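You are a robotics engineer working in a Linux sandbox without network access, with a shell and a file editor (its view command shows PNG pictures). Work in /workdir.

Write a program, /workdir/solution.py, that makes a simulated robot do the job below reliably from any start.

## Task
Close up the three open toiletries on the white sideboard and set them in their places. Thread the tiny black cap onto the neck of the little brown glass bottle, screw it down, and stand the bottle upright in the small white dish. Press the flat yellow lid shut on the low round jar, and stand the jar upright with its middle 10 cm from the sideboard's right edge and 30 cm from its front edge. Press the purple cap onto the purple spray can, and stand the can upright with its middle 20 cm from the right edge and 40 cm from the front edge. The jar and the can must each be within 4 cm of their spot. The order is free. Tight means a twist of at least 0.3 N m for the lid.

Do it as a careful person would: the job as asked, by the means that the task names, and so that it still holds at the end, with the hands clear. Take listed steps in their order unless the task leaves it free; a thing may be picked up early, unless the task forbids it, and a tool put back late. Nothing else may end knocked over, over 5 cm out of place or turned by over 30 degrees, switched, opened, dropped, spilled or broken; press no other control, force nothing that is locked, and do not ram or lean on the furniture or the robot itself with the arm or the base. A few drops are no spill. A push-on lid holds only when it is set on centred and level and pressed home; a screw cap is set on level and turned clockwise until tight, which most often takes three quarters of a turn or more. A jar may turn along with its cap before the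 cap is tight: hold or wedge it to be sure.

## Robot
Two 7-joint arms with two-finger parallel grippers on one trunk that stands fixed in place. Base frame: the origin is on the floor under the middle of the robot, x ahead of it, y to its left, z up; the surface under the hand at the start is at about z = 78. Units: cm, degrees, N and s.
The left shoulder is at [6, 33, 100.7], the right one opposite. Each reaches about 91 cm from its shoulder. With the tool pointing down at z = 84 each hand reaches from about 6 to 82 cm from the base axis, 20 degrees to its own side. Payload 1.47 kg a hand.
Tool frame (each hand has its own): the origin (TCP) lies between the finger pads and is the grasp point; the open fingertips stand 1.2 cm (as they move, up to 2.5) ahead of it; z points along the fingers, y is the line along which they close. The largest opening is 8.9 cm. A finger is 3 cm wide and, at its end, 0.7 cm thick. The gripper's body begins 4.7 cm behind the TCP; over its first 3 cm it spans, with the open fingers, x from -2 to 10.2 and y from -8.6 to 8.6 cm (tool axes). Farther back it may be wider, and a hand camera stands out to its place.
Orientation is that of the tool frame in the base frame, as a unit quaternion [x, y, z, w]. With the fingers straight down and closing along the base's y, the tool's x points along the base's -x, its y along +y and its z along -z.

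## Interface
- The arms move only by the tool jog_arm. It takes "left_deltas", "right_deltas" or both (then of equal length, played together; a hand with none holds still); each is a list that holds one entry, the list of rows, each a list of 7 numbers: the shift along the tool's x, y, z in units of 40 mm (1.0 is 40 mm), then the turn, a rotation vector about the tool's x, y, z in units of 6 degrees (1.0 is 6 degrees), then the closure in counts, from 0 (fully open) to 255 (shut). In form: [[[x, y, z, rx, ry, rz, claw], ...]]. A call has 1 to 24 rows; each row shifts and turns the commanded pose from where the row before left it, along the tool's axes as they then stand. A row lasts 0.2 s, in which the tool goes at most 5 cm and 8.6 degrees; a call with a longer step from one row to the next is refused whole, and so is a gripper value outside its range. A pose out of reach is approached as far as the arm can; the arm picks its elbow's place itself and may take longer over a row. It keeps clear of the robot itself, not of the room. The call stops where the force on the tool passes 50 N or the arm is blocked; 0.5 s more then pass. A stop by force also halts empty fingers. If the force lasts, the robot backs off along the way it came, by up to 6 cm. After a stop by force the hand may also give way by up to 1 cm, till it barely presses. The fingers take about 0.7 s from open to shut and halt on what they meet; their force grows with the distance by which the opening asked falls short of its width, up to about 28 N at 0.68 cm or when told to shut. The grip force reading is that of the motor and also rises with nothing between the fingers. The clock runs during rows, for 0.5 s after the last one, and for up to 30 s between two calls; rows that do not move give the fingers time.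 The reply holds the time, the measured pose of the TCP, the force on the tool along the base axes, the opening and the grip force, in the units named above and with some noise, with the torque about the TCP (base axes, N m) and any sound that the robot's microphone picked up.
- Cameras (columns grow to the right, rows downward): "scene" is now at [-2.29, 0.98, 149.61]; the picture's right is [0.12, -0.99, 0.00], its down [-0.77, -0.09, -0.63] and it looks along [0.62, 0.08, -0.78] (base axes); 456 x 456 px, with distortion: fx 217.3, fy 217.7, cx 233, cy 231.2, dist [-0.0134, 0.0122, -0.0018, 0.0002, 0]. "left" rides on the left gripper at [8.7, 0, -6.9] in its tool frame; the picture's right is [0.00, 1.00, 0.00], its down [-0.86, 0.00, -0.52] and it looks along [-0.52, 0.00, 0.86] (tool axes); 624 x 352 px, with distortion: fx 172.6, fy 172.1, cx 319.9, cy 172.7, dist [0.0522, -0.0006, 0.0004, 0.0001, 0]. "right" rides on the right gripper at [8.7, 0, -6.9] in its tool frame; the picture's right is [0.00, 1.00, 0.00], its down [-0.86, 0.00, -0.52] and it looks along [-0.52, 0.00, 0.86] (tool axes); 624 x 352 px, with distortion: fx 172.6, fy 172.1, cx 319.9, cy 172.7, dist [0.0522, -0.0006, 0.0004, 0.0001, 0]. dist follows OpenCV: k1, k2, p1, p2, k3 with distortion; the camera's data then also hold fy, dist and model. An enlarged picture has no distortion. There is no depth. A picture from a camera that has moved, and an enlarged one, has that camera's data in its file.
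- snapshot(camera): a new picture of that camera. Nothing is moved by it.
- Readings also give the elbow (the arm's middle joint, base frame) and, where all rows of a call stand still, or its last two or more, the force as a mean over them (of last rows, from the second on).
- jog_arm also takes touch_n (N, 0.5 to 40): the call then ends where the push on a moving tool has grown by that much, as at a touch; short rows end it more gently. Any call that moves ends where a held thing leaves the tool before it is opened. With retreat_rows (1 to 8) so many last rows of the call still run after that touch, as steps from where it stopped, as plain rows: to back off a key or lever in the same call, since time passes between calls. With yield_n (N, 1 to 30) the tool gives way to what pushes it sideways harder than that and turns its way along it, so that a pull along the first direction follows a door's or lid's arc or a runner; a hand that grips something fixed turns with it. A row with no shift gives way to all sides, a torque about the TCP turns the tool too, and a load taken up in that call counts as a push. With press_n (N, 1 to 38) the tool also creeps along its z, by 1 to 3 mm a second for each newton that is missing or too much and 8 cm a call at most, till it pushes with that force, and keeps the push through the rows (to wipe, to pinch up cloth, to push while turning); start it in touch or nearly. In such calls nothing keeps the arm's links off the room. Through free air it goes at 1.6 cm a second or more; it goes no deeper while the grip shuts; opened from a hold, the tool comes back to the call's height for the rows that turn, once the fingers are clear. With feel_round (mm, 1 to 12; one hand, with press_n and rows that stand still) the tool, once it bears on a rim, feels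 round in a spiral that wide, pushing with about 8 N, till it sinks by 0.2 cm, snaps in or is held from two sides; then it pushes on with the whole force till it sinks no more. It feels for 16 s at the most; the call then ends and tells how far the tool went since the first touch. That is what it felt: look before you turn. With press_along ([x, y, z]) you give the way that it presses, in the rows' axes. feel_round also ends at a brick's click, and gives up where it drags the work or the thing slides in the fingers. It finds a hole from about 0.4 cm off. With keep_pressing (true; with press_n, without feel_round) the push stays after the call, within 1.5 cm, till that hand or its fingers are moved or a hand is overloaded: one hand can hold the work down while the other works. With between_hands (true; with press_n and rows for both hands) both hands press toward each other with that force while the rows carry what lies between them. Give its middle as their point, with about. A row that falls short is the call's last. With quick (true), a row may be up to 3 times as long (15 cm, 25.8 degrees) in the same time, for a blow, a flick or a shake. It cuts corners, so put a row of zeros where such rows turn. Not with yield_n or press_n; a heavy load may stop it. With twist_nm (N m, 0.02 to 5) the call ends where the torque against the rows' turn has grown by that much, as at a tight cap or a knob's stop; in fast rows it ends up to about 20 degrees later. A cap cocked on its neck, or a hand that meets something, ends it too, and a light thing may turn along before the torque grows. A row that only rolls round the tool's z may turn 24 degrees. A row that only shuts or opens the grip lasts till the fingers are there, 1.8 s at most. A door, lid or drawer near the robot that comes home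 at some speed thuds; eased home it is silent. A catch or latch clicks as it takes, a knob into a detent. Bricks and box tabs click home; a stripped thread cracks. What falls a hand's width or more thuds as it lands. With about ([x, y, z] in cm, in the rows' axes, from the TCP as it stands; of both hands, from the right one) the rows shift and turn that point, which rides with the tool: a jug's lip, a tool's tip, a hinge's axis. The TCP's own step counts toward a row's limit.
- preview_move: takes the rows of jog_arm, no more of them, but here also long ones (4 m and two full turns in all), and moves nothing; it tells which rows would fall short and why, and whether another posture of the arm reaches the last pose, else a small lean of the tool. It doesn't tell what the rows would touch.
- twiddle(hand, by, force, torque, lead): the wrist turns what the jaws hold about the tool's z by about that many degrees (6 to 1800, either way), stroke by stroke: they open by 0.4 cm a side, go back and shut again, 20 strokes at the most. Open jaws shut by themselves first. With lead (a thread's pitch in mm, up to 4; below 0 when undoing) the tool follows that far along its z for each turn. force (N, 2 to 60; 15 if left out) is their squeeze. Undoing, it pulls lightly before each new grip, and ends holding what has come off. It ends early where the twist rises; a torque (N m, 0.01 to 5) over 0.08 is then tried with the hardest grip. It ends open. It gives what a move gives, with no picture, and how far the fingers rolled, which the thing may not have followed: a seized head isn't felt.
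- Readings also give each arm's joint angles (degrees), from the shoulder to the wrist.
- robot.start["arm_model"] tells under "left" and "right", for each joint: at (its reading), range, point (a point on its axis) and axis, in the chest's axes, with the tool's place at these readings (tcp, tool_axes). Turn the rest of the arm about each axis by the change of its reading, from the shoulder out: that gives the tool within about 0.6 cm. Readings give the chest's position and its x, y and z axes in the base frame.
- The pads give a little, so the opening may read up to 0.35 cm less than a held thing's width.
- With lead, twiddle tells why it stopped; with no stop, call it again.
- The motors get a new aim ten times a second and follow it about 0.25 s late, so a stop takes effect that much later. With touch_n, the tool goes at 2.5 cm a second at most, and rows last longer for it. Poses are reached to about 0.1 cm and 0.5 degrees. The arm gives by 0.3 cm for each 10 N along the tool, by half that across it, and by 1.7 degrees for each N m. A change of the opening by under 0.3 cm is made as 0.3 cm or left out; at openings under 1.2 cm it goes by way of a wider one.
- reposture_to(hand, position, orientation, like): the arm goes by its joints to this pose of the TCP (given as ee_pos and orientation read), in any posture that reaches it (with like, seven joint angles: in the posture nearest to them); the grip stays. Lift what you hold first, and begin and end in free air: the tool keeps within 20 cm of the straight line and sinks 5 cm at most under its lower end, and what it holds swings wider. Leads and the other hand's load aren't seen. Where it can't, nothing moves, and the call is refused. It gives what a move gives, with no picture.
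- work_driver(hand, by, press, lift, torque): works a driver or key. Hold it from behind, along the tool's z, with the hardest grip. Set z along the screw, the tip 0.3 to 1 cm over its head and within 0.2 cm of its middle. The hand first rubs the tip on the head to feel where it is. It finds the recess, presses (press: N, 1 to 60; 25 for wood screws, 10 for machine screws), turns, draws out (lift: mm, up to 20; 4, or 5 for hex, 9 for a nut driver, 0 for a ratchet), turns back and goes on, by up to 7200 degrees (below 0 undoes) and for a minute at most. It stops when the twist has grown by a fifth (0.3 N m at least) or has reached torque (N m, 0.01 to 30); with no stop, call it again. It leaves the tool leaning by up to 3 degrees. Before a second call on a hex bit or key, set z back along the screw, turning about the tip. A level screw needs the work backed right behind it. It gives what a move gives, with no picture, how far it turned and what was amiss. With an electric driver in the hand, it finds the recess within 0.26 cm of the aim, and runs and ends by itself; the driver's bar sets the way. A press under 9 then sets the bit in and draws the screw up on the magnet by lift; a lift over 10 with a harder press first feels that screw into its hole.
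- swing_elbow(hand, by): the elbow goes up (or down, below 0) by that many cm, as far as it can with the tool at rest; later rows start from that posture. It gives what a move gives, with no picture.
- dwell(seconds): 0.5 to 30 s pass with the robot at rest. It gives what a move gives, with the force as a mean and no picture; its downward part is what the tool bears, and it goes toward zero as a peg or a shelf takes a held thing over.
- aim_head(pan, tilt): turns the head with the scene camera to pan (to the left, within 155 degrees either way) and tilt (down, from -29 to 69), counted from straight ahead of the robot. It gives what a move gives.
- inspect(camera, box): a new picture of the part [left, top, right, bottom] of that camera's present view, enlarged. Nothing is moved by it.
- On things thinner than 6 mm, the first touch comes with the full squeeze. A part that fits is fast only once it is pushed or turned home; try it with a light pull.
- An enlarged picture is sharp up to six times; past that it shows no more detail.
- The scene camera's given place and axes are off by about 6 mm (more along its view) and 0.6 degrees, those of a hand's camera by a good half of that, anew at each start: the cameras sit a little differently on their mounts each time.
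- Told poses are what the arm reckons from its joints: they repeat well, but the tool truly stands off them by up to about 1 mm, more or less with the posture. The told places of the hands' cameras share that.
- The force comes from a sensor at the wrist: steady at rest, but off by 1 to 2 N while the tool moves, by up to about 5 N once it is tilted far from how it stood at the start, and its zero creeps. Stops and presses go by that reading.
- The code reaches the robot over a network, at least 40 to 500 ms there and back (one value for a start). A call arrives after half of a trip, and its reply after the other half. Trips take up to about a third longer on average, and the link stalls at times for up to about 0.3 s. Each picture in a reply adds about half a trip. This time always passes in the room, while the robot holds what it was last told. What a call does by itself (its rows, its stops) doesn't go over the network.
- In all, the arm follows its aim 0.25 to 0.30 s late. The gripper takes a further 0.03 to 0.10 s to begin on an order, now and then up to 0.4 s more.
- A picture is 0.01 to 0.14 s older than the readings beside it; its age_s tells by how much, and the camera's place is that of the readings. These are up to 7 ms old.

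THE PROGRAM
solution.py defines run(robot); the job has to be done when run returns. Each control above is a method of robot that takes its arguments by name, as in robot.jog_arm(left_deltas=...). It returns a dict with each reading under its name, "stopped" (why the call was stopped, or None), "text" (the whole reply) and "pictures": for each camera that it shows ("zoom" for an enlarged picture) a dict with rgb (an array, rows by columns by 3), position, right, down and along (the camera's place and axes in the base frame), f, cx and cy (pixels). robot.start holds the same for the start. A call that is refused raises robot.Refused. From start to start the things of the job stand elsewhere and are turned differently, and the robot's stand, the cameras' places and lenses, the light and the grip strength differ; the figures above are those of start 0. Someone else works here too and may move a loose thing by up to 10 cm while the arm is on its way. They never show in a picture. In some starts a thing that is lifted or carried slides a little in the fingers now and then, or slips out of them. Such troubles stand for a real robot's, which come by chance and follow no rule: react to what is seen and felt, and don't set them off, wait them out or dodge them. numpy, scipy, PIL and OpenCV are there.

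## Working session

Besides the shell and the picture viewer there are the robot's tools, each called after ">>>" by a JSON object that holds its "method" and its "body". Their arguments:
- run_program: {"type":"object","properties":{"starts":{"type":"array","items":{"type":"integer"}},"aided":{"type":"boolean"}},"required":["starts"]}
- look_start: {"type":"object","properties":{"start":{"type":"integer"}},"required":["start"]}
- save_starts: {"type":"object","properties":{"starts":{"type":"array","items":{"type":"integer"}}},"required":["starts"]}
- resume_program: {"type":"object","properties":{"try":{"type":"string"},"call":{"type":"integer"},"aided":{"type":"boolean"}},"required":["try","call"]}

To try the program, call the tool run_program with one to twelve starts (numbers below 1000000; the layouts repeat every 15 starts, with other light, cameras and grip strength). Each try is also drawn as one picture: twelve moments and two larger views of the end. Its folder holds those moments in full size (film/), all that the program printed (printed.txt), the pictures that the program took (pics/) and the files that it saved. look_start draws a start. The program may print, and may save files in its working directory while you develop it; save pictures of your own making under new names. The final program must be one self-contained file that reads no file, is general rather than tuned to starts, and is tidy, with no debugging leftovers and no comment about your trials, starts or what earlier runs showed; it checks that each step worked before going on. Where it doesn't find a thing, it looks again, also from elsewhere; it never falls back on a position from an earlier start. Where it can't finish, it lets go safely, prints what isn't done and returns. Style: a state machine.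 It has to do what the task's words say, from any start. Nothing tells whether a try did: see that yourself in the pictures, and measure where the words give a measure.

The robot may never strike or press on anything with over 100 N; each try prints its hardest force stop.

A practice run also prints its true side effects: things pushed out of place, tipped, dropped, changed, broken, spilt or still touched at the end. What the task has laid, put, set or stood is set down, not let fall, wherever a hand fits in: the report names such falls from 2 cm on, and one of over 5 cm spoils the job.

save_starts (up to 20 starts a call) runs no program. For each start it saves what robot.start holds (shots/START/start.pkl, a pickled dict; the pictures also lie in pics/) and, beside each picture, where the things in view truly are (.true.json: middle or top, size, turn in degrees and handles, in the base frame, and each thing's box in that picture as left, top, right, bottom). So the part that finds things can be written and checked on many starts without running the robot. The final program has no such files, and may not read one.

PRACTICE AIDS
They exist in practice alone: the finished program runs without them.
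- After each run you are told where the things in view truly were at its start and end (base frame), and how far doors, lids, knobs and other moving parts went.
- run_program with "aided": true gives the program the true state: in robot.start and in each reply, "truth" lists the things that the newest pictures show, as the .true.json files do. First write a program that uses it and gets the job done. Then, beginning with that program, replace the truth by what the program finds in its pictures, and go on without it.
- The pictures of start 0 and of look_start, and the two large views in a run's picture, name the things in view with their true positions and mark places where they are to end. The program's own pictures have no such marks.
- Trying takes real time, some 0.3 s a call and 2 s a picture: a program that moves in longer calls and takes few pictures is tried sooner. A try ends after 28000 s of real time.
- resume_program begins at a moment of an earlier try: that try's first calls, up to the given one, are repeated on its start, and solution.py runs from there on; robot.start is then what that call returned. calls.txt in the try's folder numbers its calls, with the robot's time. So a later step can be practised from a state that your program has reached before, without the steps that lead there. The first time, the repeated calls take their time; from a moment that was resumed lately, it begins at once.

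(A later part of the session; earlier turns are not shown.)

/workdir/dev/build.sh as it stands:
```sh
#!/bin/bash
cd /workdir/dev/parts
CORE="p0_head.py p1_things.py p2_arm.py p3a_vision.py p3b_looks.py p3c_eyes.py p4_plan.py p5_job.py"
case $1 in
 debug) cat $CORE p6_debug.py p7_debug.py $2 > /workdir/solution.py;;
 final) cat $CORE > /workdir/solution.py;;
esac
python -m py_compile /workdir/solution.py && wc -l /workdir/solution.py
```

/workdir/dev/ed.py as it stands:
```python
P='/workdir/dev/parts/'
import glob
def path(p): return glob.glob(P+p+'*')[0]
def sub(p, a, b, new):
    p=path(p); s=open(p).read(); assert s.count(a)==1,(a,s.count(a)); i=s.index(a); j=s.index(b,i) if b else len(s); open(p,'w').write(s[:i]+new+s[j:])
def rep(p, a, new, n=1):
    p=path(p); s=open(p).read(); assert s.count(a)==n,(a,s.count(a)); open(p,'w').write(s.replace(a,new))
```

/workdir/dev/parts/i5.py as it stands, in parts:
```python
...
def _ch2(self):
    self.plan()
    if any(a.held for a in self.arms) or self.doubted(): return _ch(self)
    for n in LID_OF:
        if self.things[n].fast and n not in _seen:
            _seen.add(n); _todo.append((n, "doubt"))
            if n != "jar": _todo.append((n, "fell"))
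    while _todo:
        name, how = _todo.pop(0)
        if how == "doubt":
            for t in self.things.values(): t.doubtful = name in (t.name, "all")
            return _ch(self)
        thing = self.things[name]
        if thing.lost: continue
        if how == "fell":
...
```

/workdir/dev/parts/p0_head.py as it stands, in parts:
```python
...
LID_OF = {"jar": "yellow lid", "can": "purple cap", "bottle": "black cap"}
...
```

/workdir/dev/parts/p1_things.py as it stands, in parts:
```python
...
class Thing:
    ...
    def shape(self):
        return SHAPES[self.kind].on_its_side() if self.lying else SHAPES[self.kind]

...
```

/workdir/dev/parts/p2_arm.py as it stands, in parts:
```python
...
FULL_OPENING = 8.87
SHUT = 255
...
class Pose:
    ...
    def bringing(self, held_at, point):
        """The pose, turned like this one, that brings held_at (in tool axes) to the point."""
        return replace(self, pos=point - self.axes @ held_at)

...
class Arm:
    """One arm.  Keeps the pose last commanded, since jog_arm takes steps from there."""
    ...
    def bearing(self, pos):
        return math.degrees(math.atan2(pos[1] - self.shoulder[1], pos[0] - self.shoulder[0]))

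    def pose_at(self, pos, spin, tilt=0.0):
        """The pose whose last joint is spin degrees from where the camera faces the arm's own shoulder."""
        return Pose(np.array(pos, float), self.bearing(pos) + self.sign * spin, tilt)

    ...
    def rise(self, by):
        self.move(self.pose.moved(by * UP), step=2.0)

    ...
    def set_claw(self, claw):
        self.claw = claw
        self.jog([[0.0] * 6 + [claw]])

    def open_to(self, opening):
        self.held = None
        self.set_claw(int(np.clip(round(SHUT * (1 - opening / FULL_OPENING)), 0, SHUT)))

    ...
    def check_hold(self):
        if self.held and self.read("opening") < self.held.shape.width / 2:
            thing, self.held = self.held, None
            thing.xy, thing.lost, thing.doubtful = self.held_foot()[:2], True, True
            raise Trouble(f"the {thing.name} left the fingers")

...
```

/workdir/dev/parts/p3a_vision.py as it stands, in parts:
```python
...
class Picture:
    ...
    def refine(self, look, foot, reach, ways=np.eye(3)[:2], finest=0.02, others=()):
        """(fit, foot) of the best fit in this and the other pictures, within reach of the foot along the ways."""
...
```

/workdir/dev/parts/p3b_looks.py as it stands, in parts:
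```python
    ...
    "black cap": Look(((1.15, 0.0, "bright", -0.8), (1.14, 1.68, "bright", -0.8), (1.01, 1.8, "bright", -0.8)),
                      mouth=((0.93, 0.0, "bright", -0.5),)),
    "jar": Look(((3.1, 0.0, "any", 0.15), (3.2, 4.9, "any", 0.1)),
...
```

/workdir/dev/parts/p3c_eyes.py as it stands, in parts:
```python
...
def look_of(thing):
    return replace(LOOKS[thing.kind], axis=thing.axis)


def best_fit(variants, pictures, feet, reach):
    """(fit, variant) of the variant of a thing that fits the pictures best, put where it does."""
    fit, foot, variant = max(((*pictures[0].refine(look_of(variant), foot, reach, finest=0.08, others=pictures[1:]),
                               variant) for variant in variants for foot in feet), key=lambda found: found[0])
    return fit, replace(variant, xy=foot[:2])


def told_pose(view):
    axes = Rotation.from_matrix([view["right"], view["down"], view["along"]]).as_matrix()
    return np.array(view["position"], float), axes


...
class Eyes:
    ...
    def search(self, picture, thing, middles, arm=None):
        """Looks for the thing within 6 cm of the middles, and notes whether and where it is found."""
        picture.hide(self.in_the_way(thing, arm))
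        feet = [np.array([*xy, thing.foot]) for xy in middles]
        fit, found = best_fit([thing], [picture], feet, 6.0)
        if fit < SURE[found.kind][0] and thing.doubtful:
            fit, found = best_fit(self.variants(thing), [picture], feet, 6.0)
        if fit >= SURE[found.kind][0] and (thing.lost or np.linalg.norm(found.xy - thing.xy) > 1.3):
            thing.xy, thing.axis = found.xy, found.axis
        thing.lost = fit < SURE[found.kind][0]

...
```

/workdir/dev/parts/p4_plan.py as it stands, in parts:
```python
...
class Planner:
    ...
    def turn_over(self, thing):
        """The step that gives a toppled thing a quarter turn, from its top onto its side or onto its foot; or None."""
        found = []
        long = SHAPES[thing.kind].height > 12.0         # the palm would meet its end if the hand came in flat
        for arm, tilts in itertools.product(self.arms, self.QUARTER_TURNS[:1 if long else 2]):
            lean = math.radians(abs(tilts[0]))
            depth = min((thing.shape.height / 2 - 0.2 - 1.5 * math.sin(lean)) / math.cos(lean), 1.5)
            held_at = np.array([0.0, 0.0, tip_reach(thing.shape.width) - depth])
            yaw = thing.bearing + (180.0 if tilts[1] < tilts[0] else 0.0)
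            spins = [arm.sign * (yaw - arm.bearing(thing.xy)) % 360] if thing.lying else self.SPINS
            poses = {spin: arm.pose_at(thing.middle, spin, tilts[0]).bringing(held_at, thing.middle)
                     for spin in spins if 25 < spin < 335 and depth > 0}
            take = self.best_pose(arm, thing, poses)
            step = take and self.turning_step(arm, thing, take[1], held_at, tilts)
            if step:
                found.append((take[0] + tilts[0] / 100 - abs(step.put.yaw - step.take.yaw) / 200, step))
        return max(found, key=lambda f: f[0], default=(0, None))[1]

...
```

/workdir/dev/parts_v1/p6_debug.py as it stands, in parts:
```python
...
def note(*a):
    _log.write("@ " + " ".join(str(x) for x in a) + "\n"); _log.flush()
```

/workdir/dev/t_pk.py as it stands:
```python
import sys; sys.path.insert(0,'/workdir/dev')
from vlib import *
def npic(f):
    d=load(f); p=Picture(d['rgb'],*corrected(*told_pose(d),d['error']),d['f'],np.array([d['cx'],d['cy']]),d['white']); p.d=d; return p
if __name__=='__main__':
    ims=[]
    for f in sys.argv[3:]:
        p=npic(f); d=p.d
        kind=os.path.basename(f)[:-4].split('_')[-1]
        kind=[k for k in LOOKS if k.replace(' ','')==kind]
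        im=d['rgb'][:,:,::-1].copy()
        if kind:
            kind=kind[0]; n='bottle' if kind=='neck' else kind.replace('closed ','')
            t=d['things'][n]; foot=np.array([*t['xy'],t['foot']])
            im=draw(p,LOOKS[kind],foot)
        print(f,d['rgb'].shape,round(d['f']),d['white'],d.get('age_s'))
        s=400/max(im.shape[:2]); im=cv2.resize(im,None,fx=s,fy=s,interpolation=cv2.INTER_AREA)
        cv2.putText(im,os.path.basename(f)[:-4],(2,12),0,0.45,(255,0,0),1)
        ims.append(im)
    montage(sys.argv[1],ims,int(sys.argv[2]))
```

```bash
cd /workdir/dev && cat > e15.py <<'E'
from ed import *
rep('p3b','mouth=((0.93, 0.0, "bright", -0.5),)','mouth=((0.98, 0.0, "bright", -0.3),)')
rep('p3c','reach, finest=0.08, others=pictures[1:]','reach, finest=0.15, others=pictures[1:]')
E
python e15.py && ./build.sh debug i5.py && cat t_mouth2.py | head -20 && time python t_pose.py '03[34]*'
```

```text
1740 /workdir/solution.py
from t_pk import *
def hollow(p,kind,middle,end):
    s=SHAPES[kind]; end=np.array(end); c=middle+end*s.height/2
    sight=(p.eye-c)/np.linalg.norm(p.eye-c); facing=sight@end
    u=np.cross(end,sight); u/=np.linalg.norm(u); v=np.cross(u,end)
    a=np.linspace(0,2*np.pi,24,endpoint=False)
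    ring=np.cos(a)[:,None]*u+np.sin(a)[:,None]*v
    disc=c+s.radius*np.array([0.2,0.45,0.7])[:,None,None]*ring
    b=np.linspace(0.3,2.84,12); wall=middle+s.radius*(np.cos(b)[:,None]*u+np.sin(b)[:,None]*v)+np.array([-.3,0,.3])[:,None,None]*s.height*end
    B=p.cues['bright']; d=p.sample(B,p.project(disc)); w=p.sample(B,p.project(wall))
    return facing,np.median(d),np.median(w)
def pics(pat):
    ps=[npic(f) for f in sorted(glob.glob(pat))]
    for p in ps: p.hidden=p.d['hidden'].astype(np.float32)
    return ps
if __name__=='__main__':
  for f in sorted(glob.glob('/workdir/runs/03[3-9]*/*exam0_*cap.pkl')):
    ps=pics(f.replace('exam0','exam?')); kind='purple cap' if 'purple' in f else 'black cap'
    t=ps[0].d['truth'][kind]; c=np.array([*t['centre'][:2],TOP])
    res=sorted(((*ps[0].refine(replace(LOOKS[kind],axis=ax),c,1.0,finest=0.08,others=ps[1:]),ax) for ax in [UPRIGHT,UPSIDE_DOWN]+[level(b) for b in range(0,360,5)]),key=lambda r:-r[0])
033_start14/081_purplecap.pkl          true 90  | lie 0.54 rev 0.41 down 0.25 up 0.25 [0.1 0.2]
033_start14/121_purplecap.pkl          true 180  | down 0.63 up 0.38 lie 0.37 [-0.   0.1]
033_start14/133_purplecap.pkl          true 180  | down 0.61 up 0.38 lie 0.37 [-0.   0.1]
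033_start14/201_closedbottle.pkl       true 0  | up 0.53 C-up 0.38 C-lie 0.17 lie 0.16 [ 0. -0.]
033_start14/225_can.pkl                true 0  | up 0.43 C-up 0.35 lie 0.13 C-lie 0.11 [0.  0.2]
033_start14/284_bottle.pkl             true 90  | lie 0.38 C-lie 0.37 rev 0.24 C-rev 0.22 C-up 0.15 up 0.13 [-0.   0.1]
033_start14/296_blackcap.pkl           true 90  | lie 0.60 rev 0.53 up 0.36 down 0.34 [-0.1 -0.1]
033_start14/318_can.pkl                true 0  | up 0.37 C-up 0.32 lie 0.13 C-lie 0.11 [0.  0.2]
034_start3/081_blackcap.pkl            true 90  | lie 0.49 rev 0.44 up 0.34 down 0.31 [0.2 0.1]
034_start3/093_blackcap.pkl            true 90  | lie 0.47 rev 0.44 up 0.33 down 0.30 [0.2 0.1]
034_start3/105_blackcap.pkl            true 90  | lie 0.47 rev 0.45 up 0.32 down 0.30 [0.2 0.1]
034_start3/117_blackcap.pkl            true 90  | lie 0.47 rev 0.44 up 0.32 down 0.30 [0.2 0.1]
034_start3/129_blackcap.pkl            true 90  | lie 0.47 rev 0.45 up 0.33 down 0.30 [0.1 0.1]
034_start3/212_purplecap.pkl           true 90  | lie 0.53 rev 0.43 down 0.23 up 0.23 [0.2 0.1]
034_start3/240_purplecap.pkl           true 180  | down 0.61 lie 0.33 up 0.30 [0.1 0. ]
034_start3/250_can.pkl                 true 0  | up 0.41 C-up 0.34 lie 0.13 C-lie 0.10 [0.1 0. ]
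034_start3/260_bottle.pkl              true 0  | up 0.56 C-up 0.42 lie 0.20 C-lie 0.19 [0.1 0.1]
034_start3/272_jar.pkl                 true 0  | up 0.59 lie 0.28 C-lie 0.21 C-up 0.17 [ 0.1 -0. ]
034_start3/282_yellowlid.pkl           true 0  | up 0.61 [0.  0.1]
034_start3/294_purplecap.pkl           true 180  | down 0.59 lie 0.32 up 0.30 [0.1 0. ]
034_start3/306_dish.pkl                true 0  | up 0.59 [0.1 0.1]
034_start3/337_purplecap.pkl           true 90  | lie 0.49 rev 0.40 up 0.24 down 0.23 [0.1 0.1]
034_start3/365_purplecap.pkl           true 0  | up 0.52 down 0.36 lie 0.25 [0.1 0.1]
034_start3/404_closedcan.pkl           true 0 closed | C-up 0.49 up 0.34 lie 0.12 C-lie 0.10 [0.1 0.1]
034_start3/434_closedcan.pkl           true 90  | C-lie 0.32 lie 0.29 C-rev 0.29 rev 0.28 C-up 0.12 up 0.11 [-0.5 -0.1]
034_start3/474_closedjar.pkl           true 0 closed | C-up 0.56 up 0.48 lie 0.38 C-lie 0.26 [-0.  0.]
034_start5/064_can.pkl                 true 0  | up 0.43 C-up 0.34 C-lie 0.13 lie 0.12 [0.1 0.1]
034_start5/074_bottle.pkl              true 0  | up 0.53 C-up 0.37 C-lie 0.20 lie 0.20 [ 0.1 -0. ]
034_start5/086_jar.pkl                 true 0  | up 0.59 lie 0.27 C-lie 0.20 C-up 0.16 [ 0.2 -0. ]
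034_start5/096_yellowlid.pkl           true 0  | up 0.63 [0.1 0. ]
034_start5/108_purplecap.pkl           true 0  | up 0.53 down 0.28 lie 0.23 [ 0.  -0.1]
034_start5/118_dish.pkl                true 0  | up 0.53 [ 0.2 -0. ]
034_start5/128_blackcap.pkl            true 0  | up 0.64 down 0.54 lie 0.40 [ 0.1 -0.1]
034_start5/168_closedcan.pkl           true 0 closed | C-up 0.51 up 0.33 lie 0.13 C-lie 0.12 [ 0.1 -0. ]
034_start5/198_closedcan.pkl           true 90  | C-lie 0.27 rev 0.24 lie 0.23 C-rev 0.23 C-up 0.12 up 0.10 [-0.7 -0.6]
034_start5/238_closedjar.pkl           true 0 closed | C-up 0.61 up 0.45 lie 0.37 C-lie 0.26 [0.1 0. ]
034_start5/278_closedcan.pkl           true 90  | C-lie 0.28 rev 0.25 C-rev 0.24 lie 0.24 C-up 0.12 up 0.10 [-0.6 -0.6]
034_start5/317_closedcan.pkl           true 0 closed | C-up 0.49 up 0.33 lie 0.14 C-lie 0.12 [0.1 0.1]
034_start5/439_closedbottle.pkl        true 0 closed | C-up 0.52 up 0.31 C-lie 0.19 lie 0.18 [ 0.2 -0. ]
034_start5/469_closedbottle.pkl        true 96  | C-lie 0.40 lie 0.35 C-rev 0.22 rev 0.20 C-up 0.14 up 0.11 [0.1 0.2]
034_start5/500_closedbottle.pkl        true 0 closed | C-up 0.52 up 0.32 C-lie 0.19 lie 0.17 [ 0.1 -0. ]
real	2m51.468s
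user	2m44.982s
sys	0m1.609s
```

```bash
cd /workdir/dev && cat > e16.py <<'E'
from ed import *
sub('p3c','def best_fit(','def told_pose','''def best_fit(variants, pictures, feet, reach, finest=0.15):
    """(fit, variant) of the variant of a thing that fits the pictures best, put where it does."""
    fit, foot, variant = max(((*pictures[0].refine(look_of(variant), foot, reach, finest=finest, others=pictures[1:]),
                               variant) for variant in variants for foot in feet), key=lambda found: found[0])
    return fit, replace(variant, xy=foot[:2])


''')
rep('p3c','best_fit([thing], [picture], feet, 6.0)','best_fit([thing], [picture], feet, 6.0, finest=0.08)')
E
python e16.py && ./build.sh debug i5.py
```

```text
1740 /workdir/solution.py
```

>>> {"method": "run_program", "body": {"starts": [3,5], "aided": true}}

```text
start 3: the program ran to its end; ended at 1145 s after 528 calls; force stops 0; side effects: hair spray tipped; picture: runs/037_start3/film.png
truly, at the start (base frame, cm): oil dropper bottle middle [61.0, 6.1, 82.0], turned -155.0 degrees; trinket dish middle [77.3, -4.3, 79.2], turned 4.0 degrees; body butter jar middle [62.5, -17.6, 80.5], turned -180.0 degrees; white sideboard top top [73.0, 40.0, 78.0], turned -90.0 degrees; hair spray can middle [52.3, 24.2, 85.7], turned 50.0 degrees; lid middle [51.0, 15.0, 80.1], turned -90.0 degrees; lid middle [51.0, -15.0, 78.5], turned -90.0 degrees; lid middle [52.0, 0.0, 78.9], turned -90.0 degrees
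truly, at the end (base frame, cm): oil dropper bottle middle [61.0, 6.1, 82.0], turned -155.0 degrees; trinket dish middle [77.3, -4.3, 79.2], turned 4.0 degrees; body butter jar middle [69.6, -25.0, 80.5], turned 172.0 degrees; white sideboard top top [73.0, 40.0, 78.0], turned -90.0 degrees; hair spray can middle [52.0, 23.6, 80.4], turned 81.0 degrees; lid middle [45.4, 24.7, 80.4], turned -99.0 degrees
truly, parts that move: sideboard right door turns from 0 (shut) to 88 (open) degrees: 0 at the start, 0 to 0 on the way, 0 at the end; sideboard top drawer slides from 0 (shut) to 400 (open) mm: 0 at the start, 0 to 0 on the way, 0 at the end
The black cap has toppled.
The black cap has toppled.
The purple cap has toppled.
The purple cap has toppled.
The purple cap has toppled.
The black cap has toppled.
The purple cap has toppled.
The can has toppled.
The black cap has toppled.
Not done: the can is not in its place.
Not done: the black cap is not fast on the bottle.
Not done: the bottle is not in its place.

start 5: the program ran to its end; ended at 608 s after 278 calls; force stops 0; side effects: hair spray tipped; picture: runs/037_start5/film.png
truly, at the start (base frame, cm): oil dropper bottle middle [59.6, 20.3, 82.0], turned 152.0 degrees; trinket dish middle [73.0, 17.8, 79.2], turned 7.0 degrees; body butter jar middle [47.2, -12.9, 80.5], turned -19.0 degrees; white sideboard top top [58.0, 45.0, 78.0], turned -90.0 degrees; hair spray can middle [43.9, 10.1, 85.7], turned 106.0 degrees; lid middle [36.0, -10.0, 78.5], turned -90.0 degrees; lid middle [36.0, 20.0, 80.1], turned -90.0 degrees; lid middle [37.0, 5.0, 78.9], turned -90.0 degrees
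truly, at the end (base frame, cm): oil dropper bottle middle [59.6, 20.3, 82.0], turned 152.0 degrees; trinket dish middle [73.0, 17.8, 79.2], turned 7.0 degrees; body butter jar middle [54.8, -19.7, 80.5], turned -29.0 degrees; white sideboard top top [58.0, 45.0, 78.0], turned -90.0 degrees; hair spray can middle [50.6, 28.7, 80.4], turned 67.0 degrees; lid middle [44.4, 31.4, 80.4], turned -113.0 degrees; lid middle [54.8, -19.7, 82.8], turned -97.0 degrees; tail comb middle [29.5, -57.0, 75.9], turned -82.0 degrees
truly, parts that move: sideboard right door turns from 0 (shut) to 88 (open) degrees: 0 at the start, 0 to 0 on the way, 0 at the end; sideboard top drawer slides from 0 (shut) to 400 (open) mm: 0 at the start, 0 to 0 on the way, 0 at the end
SET_DOWN: the can is not where it was expected
The can has toppled.
Not done: the can is not in its place.
Not done: the black cap is not fast on the bottle.
Not done: the bottle is not in its place.
```

```bash
cd /workdir && grep -h "^@ \(pose\|TOPPLE\|TROUBLE\|STATE \(turn_over\|finish\|steady\)\)" runs/037_start3/log.txt | cut -c1-170; grep -c reposture runs/037_start3/log.txt; grep -c "out of reach" runs/037_start3/log.txt runs/037_start5/log.txt
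```

```text
@ TOPPLE black cap lay ('left', Pose(pos=array([51.72894435, -0.8796037 , 81.11847038]), yaw=69.4697280333129, tilt=25.0), Pose(pos=array([49.26493699,  0.36049856, 81.11
@ STATE turn_over 171.8 ('black cap', 'left', 25.0, [48.4, 1.0, 78.0], 'h 3.02', 'turned 0')
@ pose black cap fit 0.53 [-0.78  0.63  0.  ] [0.15 0.  ]  true 90 50.0
@ TOPPLE black cap invert ('right', Pose(pos=array([ 4.90454956e+01, -6.00095719e-02,  8.11184704e+01]), yaw=-219.00000000000006, tilt=25.0), Pose(pos=array([49.34530749,
@ STATE turn_over 246.7 ('black cap', 'right', 25.0, [48.5, -2.0, 78.0], 'h 2.85', 'turned 0')
@ pose black cap fit 0.72 [ 0.  0. -1.] [0.07 0.07]  true 180 -172.0
@ TOPPLE purple cap lay ('left', Pose(pos=array([51.21051004, 14.74481734, 80.97281377]), yaw=113.32427984916679, tilt=25.0), Pose(pos=array([48.58956023,  9.6562461 , 80
@ STATE turn_over 320.2 ('purple cap', 'left', 25.0, [48.4, 10.0, 78.0], 'h 3.11', 'turned 0')
@ pose purple cap fit 0.53 [-0.5   0.87  0.  ] [0.22 0.15]  true 90 -149.0
@ TOPPLE purple cap invert ('left', Pose(pos=array([48.30554367,  9.53306613, 81.1794247 ]), yaw=120.0, tilt=25.0), Pose(pos=array([48.5789905 ,  9.67349838, 81.1794247 ]
@ STATE turn_over 381.2 ('purple cap', 'left', 25.0, [48.4, 10.0, 78.0], 'h 3.06', 'turned 0')
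@ pose purple cap fit 0.60 [ 0.  0. -1.] [0.17 0.11]  true 180 158.0
@ pose can fit 0.41 [0. 0. 1.] [0.11 0.04]  true 0 50.0
@ pose bottle fit 0.57 [0. 0. 1.] [0.1  0.06]  true 0 -155.0
@ pose jar fit 0.60 [0. 0. 1.] [ 0.08 -0.01]  true 0 -180.0
@ pose yellow lid fit 0.63 [0. 0. 1.] [0.03 0.1 ]  true 0 -90.0
@ pose purple cap fit 0.59 [ 0.  0. -1.] [0.17 0.11]  true 180 158.0
@ pose dish fit 0.54 [0. 0. 1.] [0.14 0.02]  true 0 4.0
@ pose black cap fit 0.72 [ 0.  0. -1.] [0.07 0.07]  true 180 -172.0
@ STATE turn_over 667.8 ('purple cap', 'left', 25.0, [48.4, 10.0, 78.0], 'h 3.15', 'turned 0')
@ pose purple cap fit 0.50 [ 0.52 -0.85  0.  ] [0.21 0.15]  true 90 -148.0
@ STATE turn_over 727.9 ('purple cap', 'left', 25.0, [48.4, 10.0, 78.0], 'h 3.09', 'turned 0')
@ pose purple cap fit 0.53 [0. 0. 1.] [0.08 0.16]  true 0 -68.0
@ pose closed can fit 0.48 [0. 0. 1.] [0.07 0.06]  true 0 50.0
@ TOPPLE can fell ('left', Pose(pos=array([52.27329391, 24.15797995, 91.14071429]), yaw=169.17251830053021, tilt=0.0), Pose(pos=array([51.30574159, 24.99984671, 91.140714
@ STATE turn_over 866.8 ('closed can', 'left', 0.0, [51.3, 25.0, 78.0], 'h 2.90', 'turned 0')
@ pose closed can fit 0.49 [-0.99  0.17  0.  ] [-0.4   0.24]  true 90 81.0
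@ pose closed jar fit 0.56 [0. 0. 1.] [-0.04  0.05]  true 0 -180.0
@ STATE turn_over 1032.0 ('black cap', 'right', 25.0, [48.5, -2.0, 78.0], 'h 2.97', 'turned 0')
@ pose black cap fit 0.58 [0.41 0.91 0.  ] [-0.11  0.05]  true 90 -25.0
@ STATE turn_over 1094.5 ('black cap', 'right', 25.0, [48.5, -2.0, 78.0], 'h 2.96', 'turned 0')
@ pose black cap fit 0.65 [0. 0. 1.] [0.03 0.03]  true 0 4.0
@ STATE finish 1144.5 
29
runs/037_start3/log.txt:0
runs/037_start5/log.txt:0
```

View /workdir/runs/037_start3/film.png

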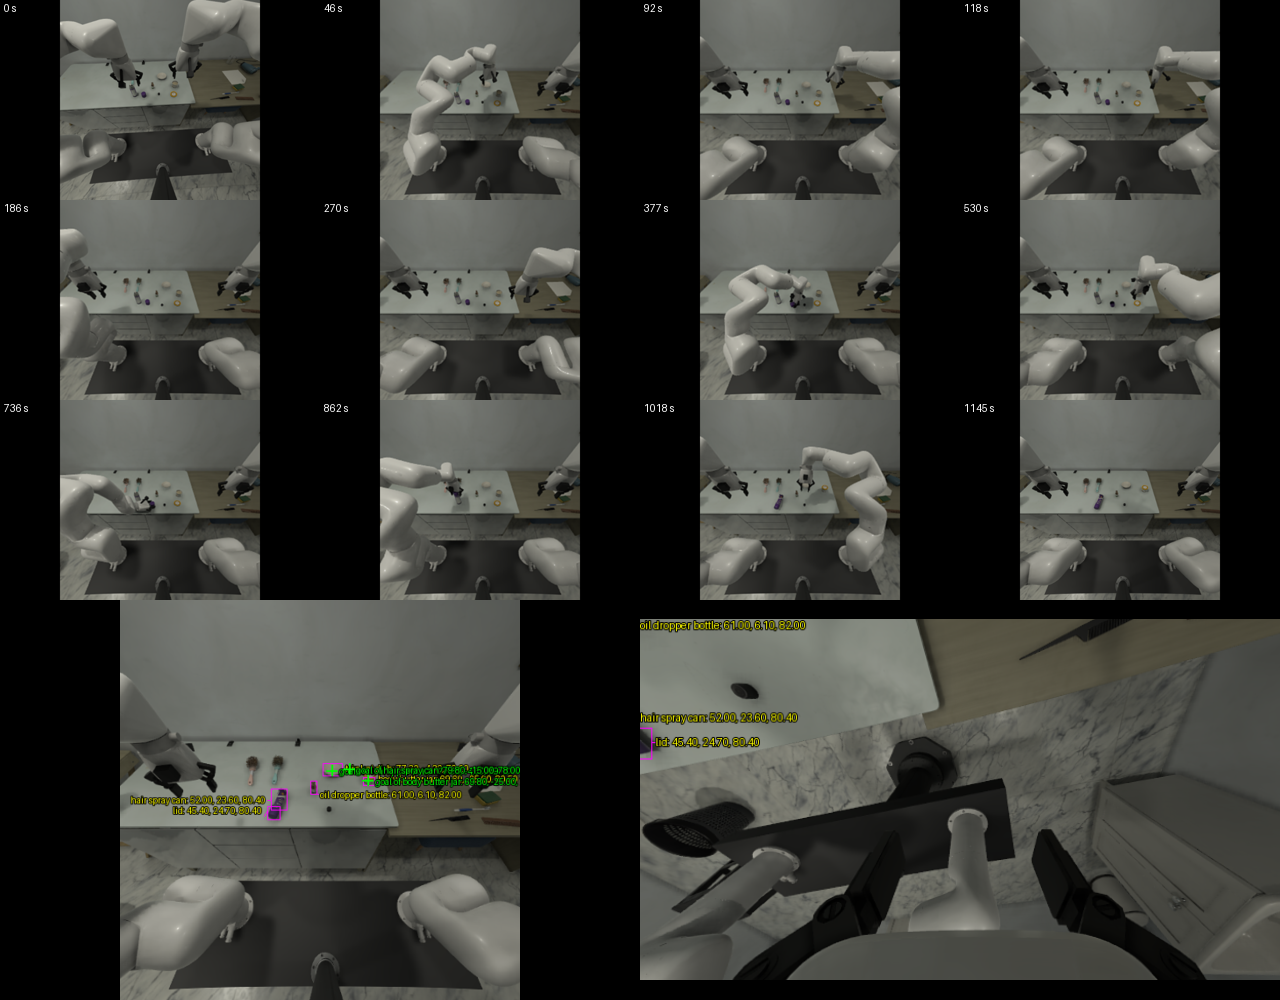

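```bash
cd /workdir/dev && cat > e17.py <<'E'
from ed import *
rep('p4','''            spins = [arm.sign * (yaw - arm.bearing(thing.xy)) % 360] if thing.lying else self.SPINS
            poses = {spin: arm.pose_at(thing.middle, spin, tilts[0]).bringing(held_at, thing.middle)
                     for spin in spins if 25 < spin < 335 and depth > 0}
''','''            aligned = np.clip(arm.sign * (yaw - arm.bearing(thing.xy)) % 360, 20.0, 340.0)     # as the wrist allows
            poses = {spin: arm.pose_at(thing.middle, spin, tilts[0]).bringing(held_at, thing.middle)
                     for spin in ([aligned] if thing.lying else self.SPINS) if depth > 0}
''')
E
python e17.py
cat > parts/i6.py <<'E'
# experiment: each lid is let fall once just over its container; the closed can is then toppled once
_fell = set()
_ld6 = Arm.load
def _ld7(self):
    if self.held and self.held.name in LID_OF.values() and self.held.name not in _fell:
        held = self.held; _fell.add(held.name); note('LETFALL', held.name)
        self.open_to(min(held.shape.width + 1.5, FULL_OPENING)); self.rise(2.0 if held.name != "purple cap" else 1.0); self.set_claw(SHUT); self.held = held; self.check_hold()
    return _ld6(self)
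Arm.load = _ld7
E
sed -e 's/^_todo = .*/_todo = []/; s/_seen.add(n); _todo.append((n, "doubt"))/_seen.add(n)/; s/if n != "jar"/if n == "can"/' parts/i5.py > parts/i7.py
cat parts/i6.py parts/i7.py > parts/i8.py; ./build.sh debug i8.py
```

```text
1749 /workdir/solution.py
```

>>> {"method": "run_program", "body": {"starts": [3,5], "aided": true}}

```text
start 3: the program ran to its end; ended at 853 s after 420 calls; force stops 0; side effects: none; picture: runs/038_start3/film.png
truly, at the start (base frame, cm): oil dropper bottle middle [61.0, 6.1, 82.0], turned -155.0 degrees; trinket dish middle [77.3, -4.3, 79.2], turned 4.0 degrees; body butter jar middle [62.5, -17.6, 80.5], turned -180.0 degrees; white sideboard top top [73.0, 40.0, 78.0], turned -90.0 degrees; hair spray can middle [52.3, 24.2, 85.7], turned 50.0 degrees; lid middle [51.0, 15.0, 80.1], turned -90.0 degrees; lid middle [51.0, -15.0, 78.5], turned -90.0 degrees; lid middle [52.0, 0.0, 78.9], turned -90.0 degrees
truly, at the end (base frame, cm): oil dropper bottle middle [77.5, -4.4, 82.8], turned -179.0 degrees; trinket dish middle [77.3, -4.3, 79.2], turned 4.0 degrees; body butter jar middle [69.6, -24.9, 80.5], turned 172.0 degrees; white sideboard top top [73.0, 40.0, 78.0], turned -90.0 degrees; hair spray can middle [79.9, -14.9, 85.7], turned -154.0 degrees
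truly, parts that move: sideboard right door turns from 0 (shut) to 88 (open) degrees: 0 at the start, 0 to 0 on the way, 0 at the end; sideboard top drawer slides from 0 (shut) to 400 (open) mm: 0 at the start, 0 to 0 on the way, 0 at the end; sideboard middle drawer slides from 0 (shut) to 400 (open) mm: 0 at the start, 0 to 0 on the way, 0 at the end
SET_LID_ON: the purple cap left the fingers
SET_DOWN: the can is not where it was expected
The can has toppled.
SET_LID_ON: the yellow lid left the fingers
SET_LID_ON: the black cap left the fingers
All three are closed and stand in their places.

start 5: the program ran to its end; ended at 992 s after 456 calls; force stops 0; side effects: mint brush was pushed out of place; mint brush hair was pushed out of place; picture: runs/038_start5/film.png
truly, at the start (base frame, cm): oil dropper bottle middle [59.6, 20.3, 82.0], turned 152.0 degrees; trinket dish middle [73.0, 17.8, 79.2], turned 7.0 degrees; body butter jar middle [47.2, -12.9, 80.5], turned -19.0 degrees; white sideboard top top [58.0, 45.0, 78.0], turned -90.0 degrees; hair spray can middle [43.9, 10.1, 85.7], turned 106.0 degrees; lid middle [36.0, -10.0, 78.5], turned -90.0 degrees; lid middle [36.0, 20.0, 80.1], turned -90.0 degrees; lid middle [37.0, 5.0, 78.9], turned -90.0 degrees
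truly, at the end (base frame, cm): oil dropper bottle middle [73.2, 17.8, 82.8], turned 152.0 degrees; trinket dish middle [73.0, 17.8, 79.2], turned 7.0 degrees; body butter jar middle [47.2, -12.9, 80.5], turned -19.0 degrees; white sideboard top top [58.0, 45.0, 78.0], turned -90.0 degrees; hair spray can middle [64.8, -9.7, 85.7], turned 159.0 degrees; lid middle [47.2, -12.8, 83.2], turned -100.0 degrees; tail comb middle [29.5, -57.0, 75.9], turned -82.0 degrees
truly, parts that move: sideboard right door turns from 0 (shut) to 88 (open) degrees: 0 at the start, 0 to 0 on the way, 0 at the end; sideboard top drawer slides from 0 (shut) to 400 (open) mm: 0 at the start, 0 to 0 on the way, 0 at the end; sideboard middle drawer slides from 0 (shut) to 400 (open) mm: 0 at the start, 0 to 0 on the way, 0 at the end
SET_LID_ON: the purple cap left the fingers
SET_DOWN: the can is not where it was expected
The can has toppled.
SET_LID_ON: the yellow lid left the fingers
SET_LID_ON: the black cap left the fingers
Not done: the yellow lid is not fast on the jar.
Not done: the jar is not in its place.
```

```bash
cd /workdir; grep -h "^@ \(pose\|TOPPLE\|TROUBLE\|LETFALL\|STATE\|search.*LOST\|sight.*LOST\)" runs/038_start5/log.txt | cut -c1-130 | grep -v "STATE choose"
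```

```text
@ STATE survey 1.4 
@ STATE calibrate 16.8 
@ STATE survey 140.5 
@ STATE approach 142.4 ('purple cap', 'left', 0.0, [44.1, 10.2, 90.3], 'h 17.07', 'turned 0')
@ STATE take 164.8 ('purple cap', 'left', 0.0, [44.1, 10.2, 90.3], 'h -5.95', 'turned 0')
@ STATE carry 170.2 ('purple cap', 'left', 0.0, [44.1, 10.2, 90.3], 'h -12.24', 'turned 0')
@ STATE set_lid_on 177.5 ('purple cap', 'left', 0.0, [44.1, 10.2, 90.3], 'h 4.84', 'turned 0')
@ LETFALL purple cap
@ TROUBLE the purple cap left the fingers
@ STATE recover 186.2 ('purple cap', 'left', 0.0, [44.1, 10.2, 90.3], 'h 4.90', 'turned 0')
@ STATE survey 187.3 
@ search head purple cap 35 fit 0.42 [54.84 12.56] LOST [0.03 0.06]
@ STATE look_around 190.7 ('purple cap', 'left', 0.0, [44.1, 10.2, 90.3], 'h 16.95', 'turned 0')
@ search left purple cap 4 fit 0.26 [37.18 12.86] LOST [0.03 0.06]
@ search right purple cap 4 fit 0.14 [ 47.92 -14.83] LOST [0.03 0.06]
@ search right purple cap 4 fit 0.16 [ 48.86 -14.6 ] LOST [0.03 0.06]
@ search right purple cap 4 fit 0.04 [ 75.26 -27.45] LOST [0.03 0.06]
@ search left purple cap 4 fit 0.26 [44.67 17.97] LOST [0.03 0.06]
@ search left purple cap 4 fit 0.16 [46.37  9.34] LOST [0.03 0.06]
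@ search left purple cap 4 fit 0.17 [80.27 14.94] LOST [0.03 0.06]
@ search left purple cap 4 fit 0.07 [25.83 37.87] LOST [0.03 0.06]
@ search left purple cap 4 fit 0.15 [60.38 34.64] LOST [0.03 0.06]
@ search left purple cap 4 fit 0.17 [68.17 34.24] LOST [0.03 0.06]
@ STATE examine 313.9 ('purple cap', 'left', 0.0, [44.1, 10.2, 90.3], 'h 10.35', 'turned 0')
@ pose closed can fit 0.49 [0. 0. 1.] [0.19 0.05]  true 0 106.0
@ STATE approach 341.9 ('closed can', 'left', 0.0, [44.1, 10.1, 90.3], 'h 6.24', 'turned 0')
@ STATE take 356.8 ('closed can', 'left', 0.0, [44.1, 10.1, 90.3], 'h 8.72', 'turned 0')
@ STATE press_lid 364.9 ('closed can', 'left', 0.0, [44.1, 10.1, 90.3], 'h 0.00', 'turned 0')
@ STATE leave_lid 368.8 ('closed can', 'left', 0.0, [44.1, 10.1, 90.3], 'h -0.17', 'turned 0')
@ STATE survey 371.6 
@ TOPPLE can fell ('left', Pose(pos=array([44.08862299, 10.01294189, 91.14071429]), yaw=148.8840151615388, tilt=0.0), Pose(pos=arr
@ STATE approach 376.0 ('closed can', 'left', 0.0, [45.4, 18.2, 78.0], 'h 19.55', 'turned 0')
@ STATE take 385.8 ('closed can', 'left', 0.0, [45.4, 18.2, 78.0], 'h 8.72', 'turned 0')
@ STATE carry 392.1 ('closed can', 'left', 0.0, [45.4, 18.2, 78.0], 'h -0.09', 'turned 0')
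@ STATE turn_over 396.1 ('closed can', 'left', 0.0, [45.4, 18.2, 78.0], 'h 2.87', 'turned 0')
@ STATE set_down 400.0 ('closed can', 'left', 0.0, [45.4, 18.2, 78.0], 'h -0.49', 'turned 0')
@ sight left closed can 0.9 fit 0.07 [44.49 19.4 ] LOST [ -6.31 -12.2 ]
@ TROUBLE the can is not where it was expected
@ STATE recover 405.4 ('closed can', 'left', 0.0, [45.4, 18.2, 78.0], 'h -0.20', 'turned 0')
@ STATE survey 405.4 
@ STATE examine 409.9 ('closed can', 'left', 0.0, [45.4, 18.2, 78.0], 'h 19.71', 'turned 0')
@ pose closed can fit 0.51 [-0.91  0.41  0.  ] [-0.42  0.26]  true 90 67.0
@ STATE approach 433.4 ('closed can', 'left', 25.0, [54.2, 33.3, 78.0], 'h 18.99', 'turned 0')
@ STATE take 448.1 ('closed can', 'left', 25.0, [54.2, 33.3, 78.0], 'h 7.54', 'turned 0')
@ STATE carry 453.9 ('closed can', 'left', 25.0, [54.2, 33.3, 78.0], 'h 0.11', 'turned 0')
@ STATE turn_over 463.7 ('closed can', 'left', 25.0, [54.2, 33.3, 78.0], 'h 3.20', 'turned 0')
@ STATE set_down 467.5 ('closed can', 'left', 25.0, [54.2, 33.3, 78.0], 'h 6.99', 'turned 0')
@ STATE survey 472.8 
@ STATE examine 479.1 ('closed can', 'left', 25.0, [54.2, 33.3, 78.0], 'h 29.55', 'turned 0')
@ pose closed can fit 0.52 [0. 0. 1.] [0.1  0.14]  true 0 -135.0
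@ STATE approach 499.4 ('closed can', 'left', -25.0, [64.7, -9.6, 78.0], 'h 8.92', 'turned 0')
@ STATE take 516.5 ('closed can', 'left', -25.0, [64.7, -9.6, 78.0], 'h 8.77', 'turned 0')
@ STATE carry 522.7 ('closed can', 'left', -25.0, [64.7, -9.6, 78.0], 'h -0.01', 'turned 0')
@ STATE set_down 531.5 ('closed can', 'left', -25.0, [64.7, -9.6, 78.0], 'h 3.01', 'turned 0')
@ STATE survey 538.6 
@ STATE approach 543.4 ('yellow lid', 'right', 0.0, [47.4, -12.8, 82.3], 'h 26.45', 'turned 0')
@ STATE take 555.2 ('yellow lid', 'right', 0.0, [47.4, -12.8, 82.3], 'h -0.47', 'turned 0')
@ STATE carry 559.4 ('yellow lid', 'right', 0.0, [47.4, -12.8, 82.3], 'h -4.27', 'turned 0')
@ STATE set_lid_on 566.0 ('yellow lid', 'right', 0.0, [47.4, -12.8, 82.3], 'h 2.56', 'turned 0')
@ LETFALL yellow lid
@ TROUBLE the yellow lid left the fingers
@ STATE recover 575.1 ('yellow lid', 'right', 0.0, [47.4, -12.8, 82.3], 'h 3.38', 'turned 0')
@ STATE survey 576.6 
@ STATE examine 580.4 ('yellow lid', 'right', 0.0, [47.4, -12.8, 82.3], 'h 26.48', 'turned 0')
@ pose jar fit 0.41 [0. 0. 1.] [0.22 0.01]  true 0 -19.0
@ STATE examine 608.0 
@ pose yellow lid fit 0.03 [0. 0. 1.] [ 3.71 -0.87] LOST true 4 -100.0
@ STATE look_around 639.6 
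@ search right yellow lid 4 fit 0.13 [ 44.61 -13.22] LOST [ 3.71 -0.87]
@ search right yellow lid 4 fit 0.10 [ 47.75 -12.28] LOST [ 3.71 -0.87]
@ search right yellow lid 4 fit 0.07 [ 48.7  -15.64] LOST [ 3.71 -0.87]
@ search right yellow lid 4 fit 0.06 [ 65.2  -10.02] LOST [ 3.71 -0.87]
@ search left yellow lid 4 fit 0.06 [27.24 -0.86] LOST [ 3.71 -0.87]
@ search left yellow lid 4 fit 0.06 [71.09 16.03] LOST [ 3.71 -0.87]
@ search left yellow lid 4 fit 0.07 [76.56 17.38] LOST [ 3.71 -0.87]
@ search left yellow lid 4 fit 0.07 [26.16 35.09] LOST [ 3.71 -0.87]
@ search left yellow lid 4 fit 0.09 [70.23 39.98] LOST [ 3.71 -0.87]
@ search left yellow lid 4 fit 0.09 [69.63 39.98] LOST [ 3.71 -0.87]
@ STATE approach 691.1 ('bottle', 'left', 0.0, [48.5, 9.2, 78.0], 'h 20.97', 'turned 0')
@ STATE take 702.7 ('bottle', 'left', 0.0, [48.5, 9.2, 78.0], 'h 8.42', 'turned 0')
@ STATE carry 708.3 ('bottle', 'left', 0.0, [48.5, 9.2, 78.0], 'h 0.01', 'turned 0')
@ STATE set_down 712.8 ('bottle', 'left', 0.0, [48.5, 9.2, 78.0], 'h 3.02', 'turned 0')
@ STATE survey 719.5 
@ search head yellow lid 35 fit 0.15 [69.97 51.32] LOST [ 3.71 -0.87]
@ STATE approach 724.0 ('black cap', 'right', 0.0, [48.6, 9.1, 84.6], 'h 23.24', 'turned 0')
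@ STATE take 741.5 ('black cap', 'right', 0.0, [48.6, 9.1, 84.6], 'h -2.06', 'turned 0')
@ STATE carry 745.7 ('black cap', 'right', 0.0, [48.6, 9.1, 84.6], 'h -6.58', 'turned 0')
@ STATE steady_bottle 754.9 ('black cap', 'right', 0.0, [48.6, 9.1, 84.6], 'h -2.57', 'turned 0')
@ STATE set_lid_on 771.9 ('black cap', 'right', 0.0, [48.6, 9.1, 84.6], 'h -2.57', 'turned 0')
@ LETFALL black cap
@ TROUBLE the black cap left the fingers
@ STATE recover 782.1 ('black cap', 'right', 0.0, [48.6, 9.1, 84.6], 'h 4.25', 'turned 0')
@ STATE leave_bottle 783.3 ('black cap', 'right', 0.0, [48.6, 9.1, 84.6], 'h 4.25', 'turned 0')
@ STATE survey 796.4 
@ search head yellow lid 35 fit 0.16 [70.13 51.46] LOST [ 3.71 -0.87]
@ STATE examine 805.5 ('black cap', 'right', 0.0, [48.6, 9.1, 84.6], 'h 23.37', 'turned 0')
@ pose closed bottle fit 0.46 [0. 0. 1.] [0.11 0.01]  true 0 137.0
@ STATE steady_bottle 843.4 ('closed bottle', 'right', 0.0, [48.6, 9.1, 78.0], 'h 23.40', 'turned 0')
@ STATE screw_cap 874.6 ('closed bottle', 'right', 0.0, [48.6, 9.1, 78.0], 'h 0.08', 'turned 0')
@ STATE leave_bottle 919.4 ('closed bottle', 'right', 0.0, [48.6, 9.1, 78.0], 'h 0.32', 'turned 261')
@ STATE survey 931.0 
@ search head yellow lid 35 fit 0.16 [70.12 51.52] LOST [ 3.71 -0.87]
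@ STATE approach 939.8 ('closed bottle', 'left', -15.0, [72.5, 17.8, 78.8], 'h 26.60', 'turned 261')
@ STATE take 955.4 ('closed bottle', 'left', -15.0, [72.5, 17.8, 78.8], 'h 7.79', 'turned 261')
@ STATE carry 961.1 ('closed bottle', 'left', -15.0, [72.5, 17.8, 78.8], 'h -0.83', 'turned 261')
@ STATE set_down 969.0 ('closed bottle', 'left', -15.0, [73.1, 17.9, 78.8], 'h 4.98', 'turned 261')
@ STATE survey 979.0 
@ search head yellow lid 35 fit 0.16 [70.34 51.54] LOST [ 3.71 -0.87]
@ STATE survey 984.8 
@ search head yellow lid 35 fit 0.18 [70.27 51.47] LOST [ 3.71 -0.87]
@ STATE finish 984.8 
```

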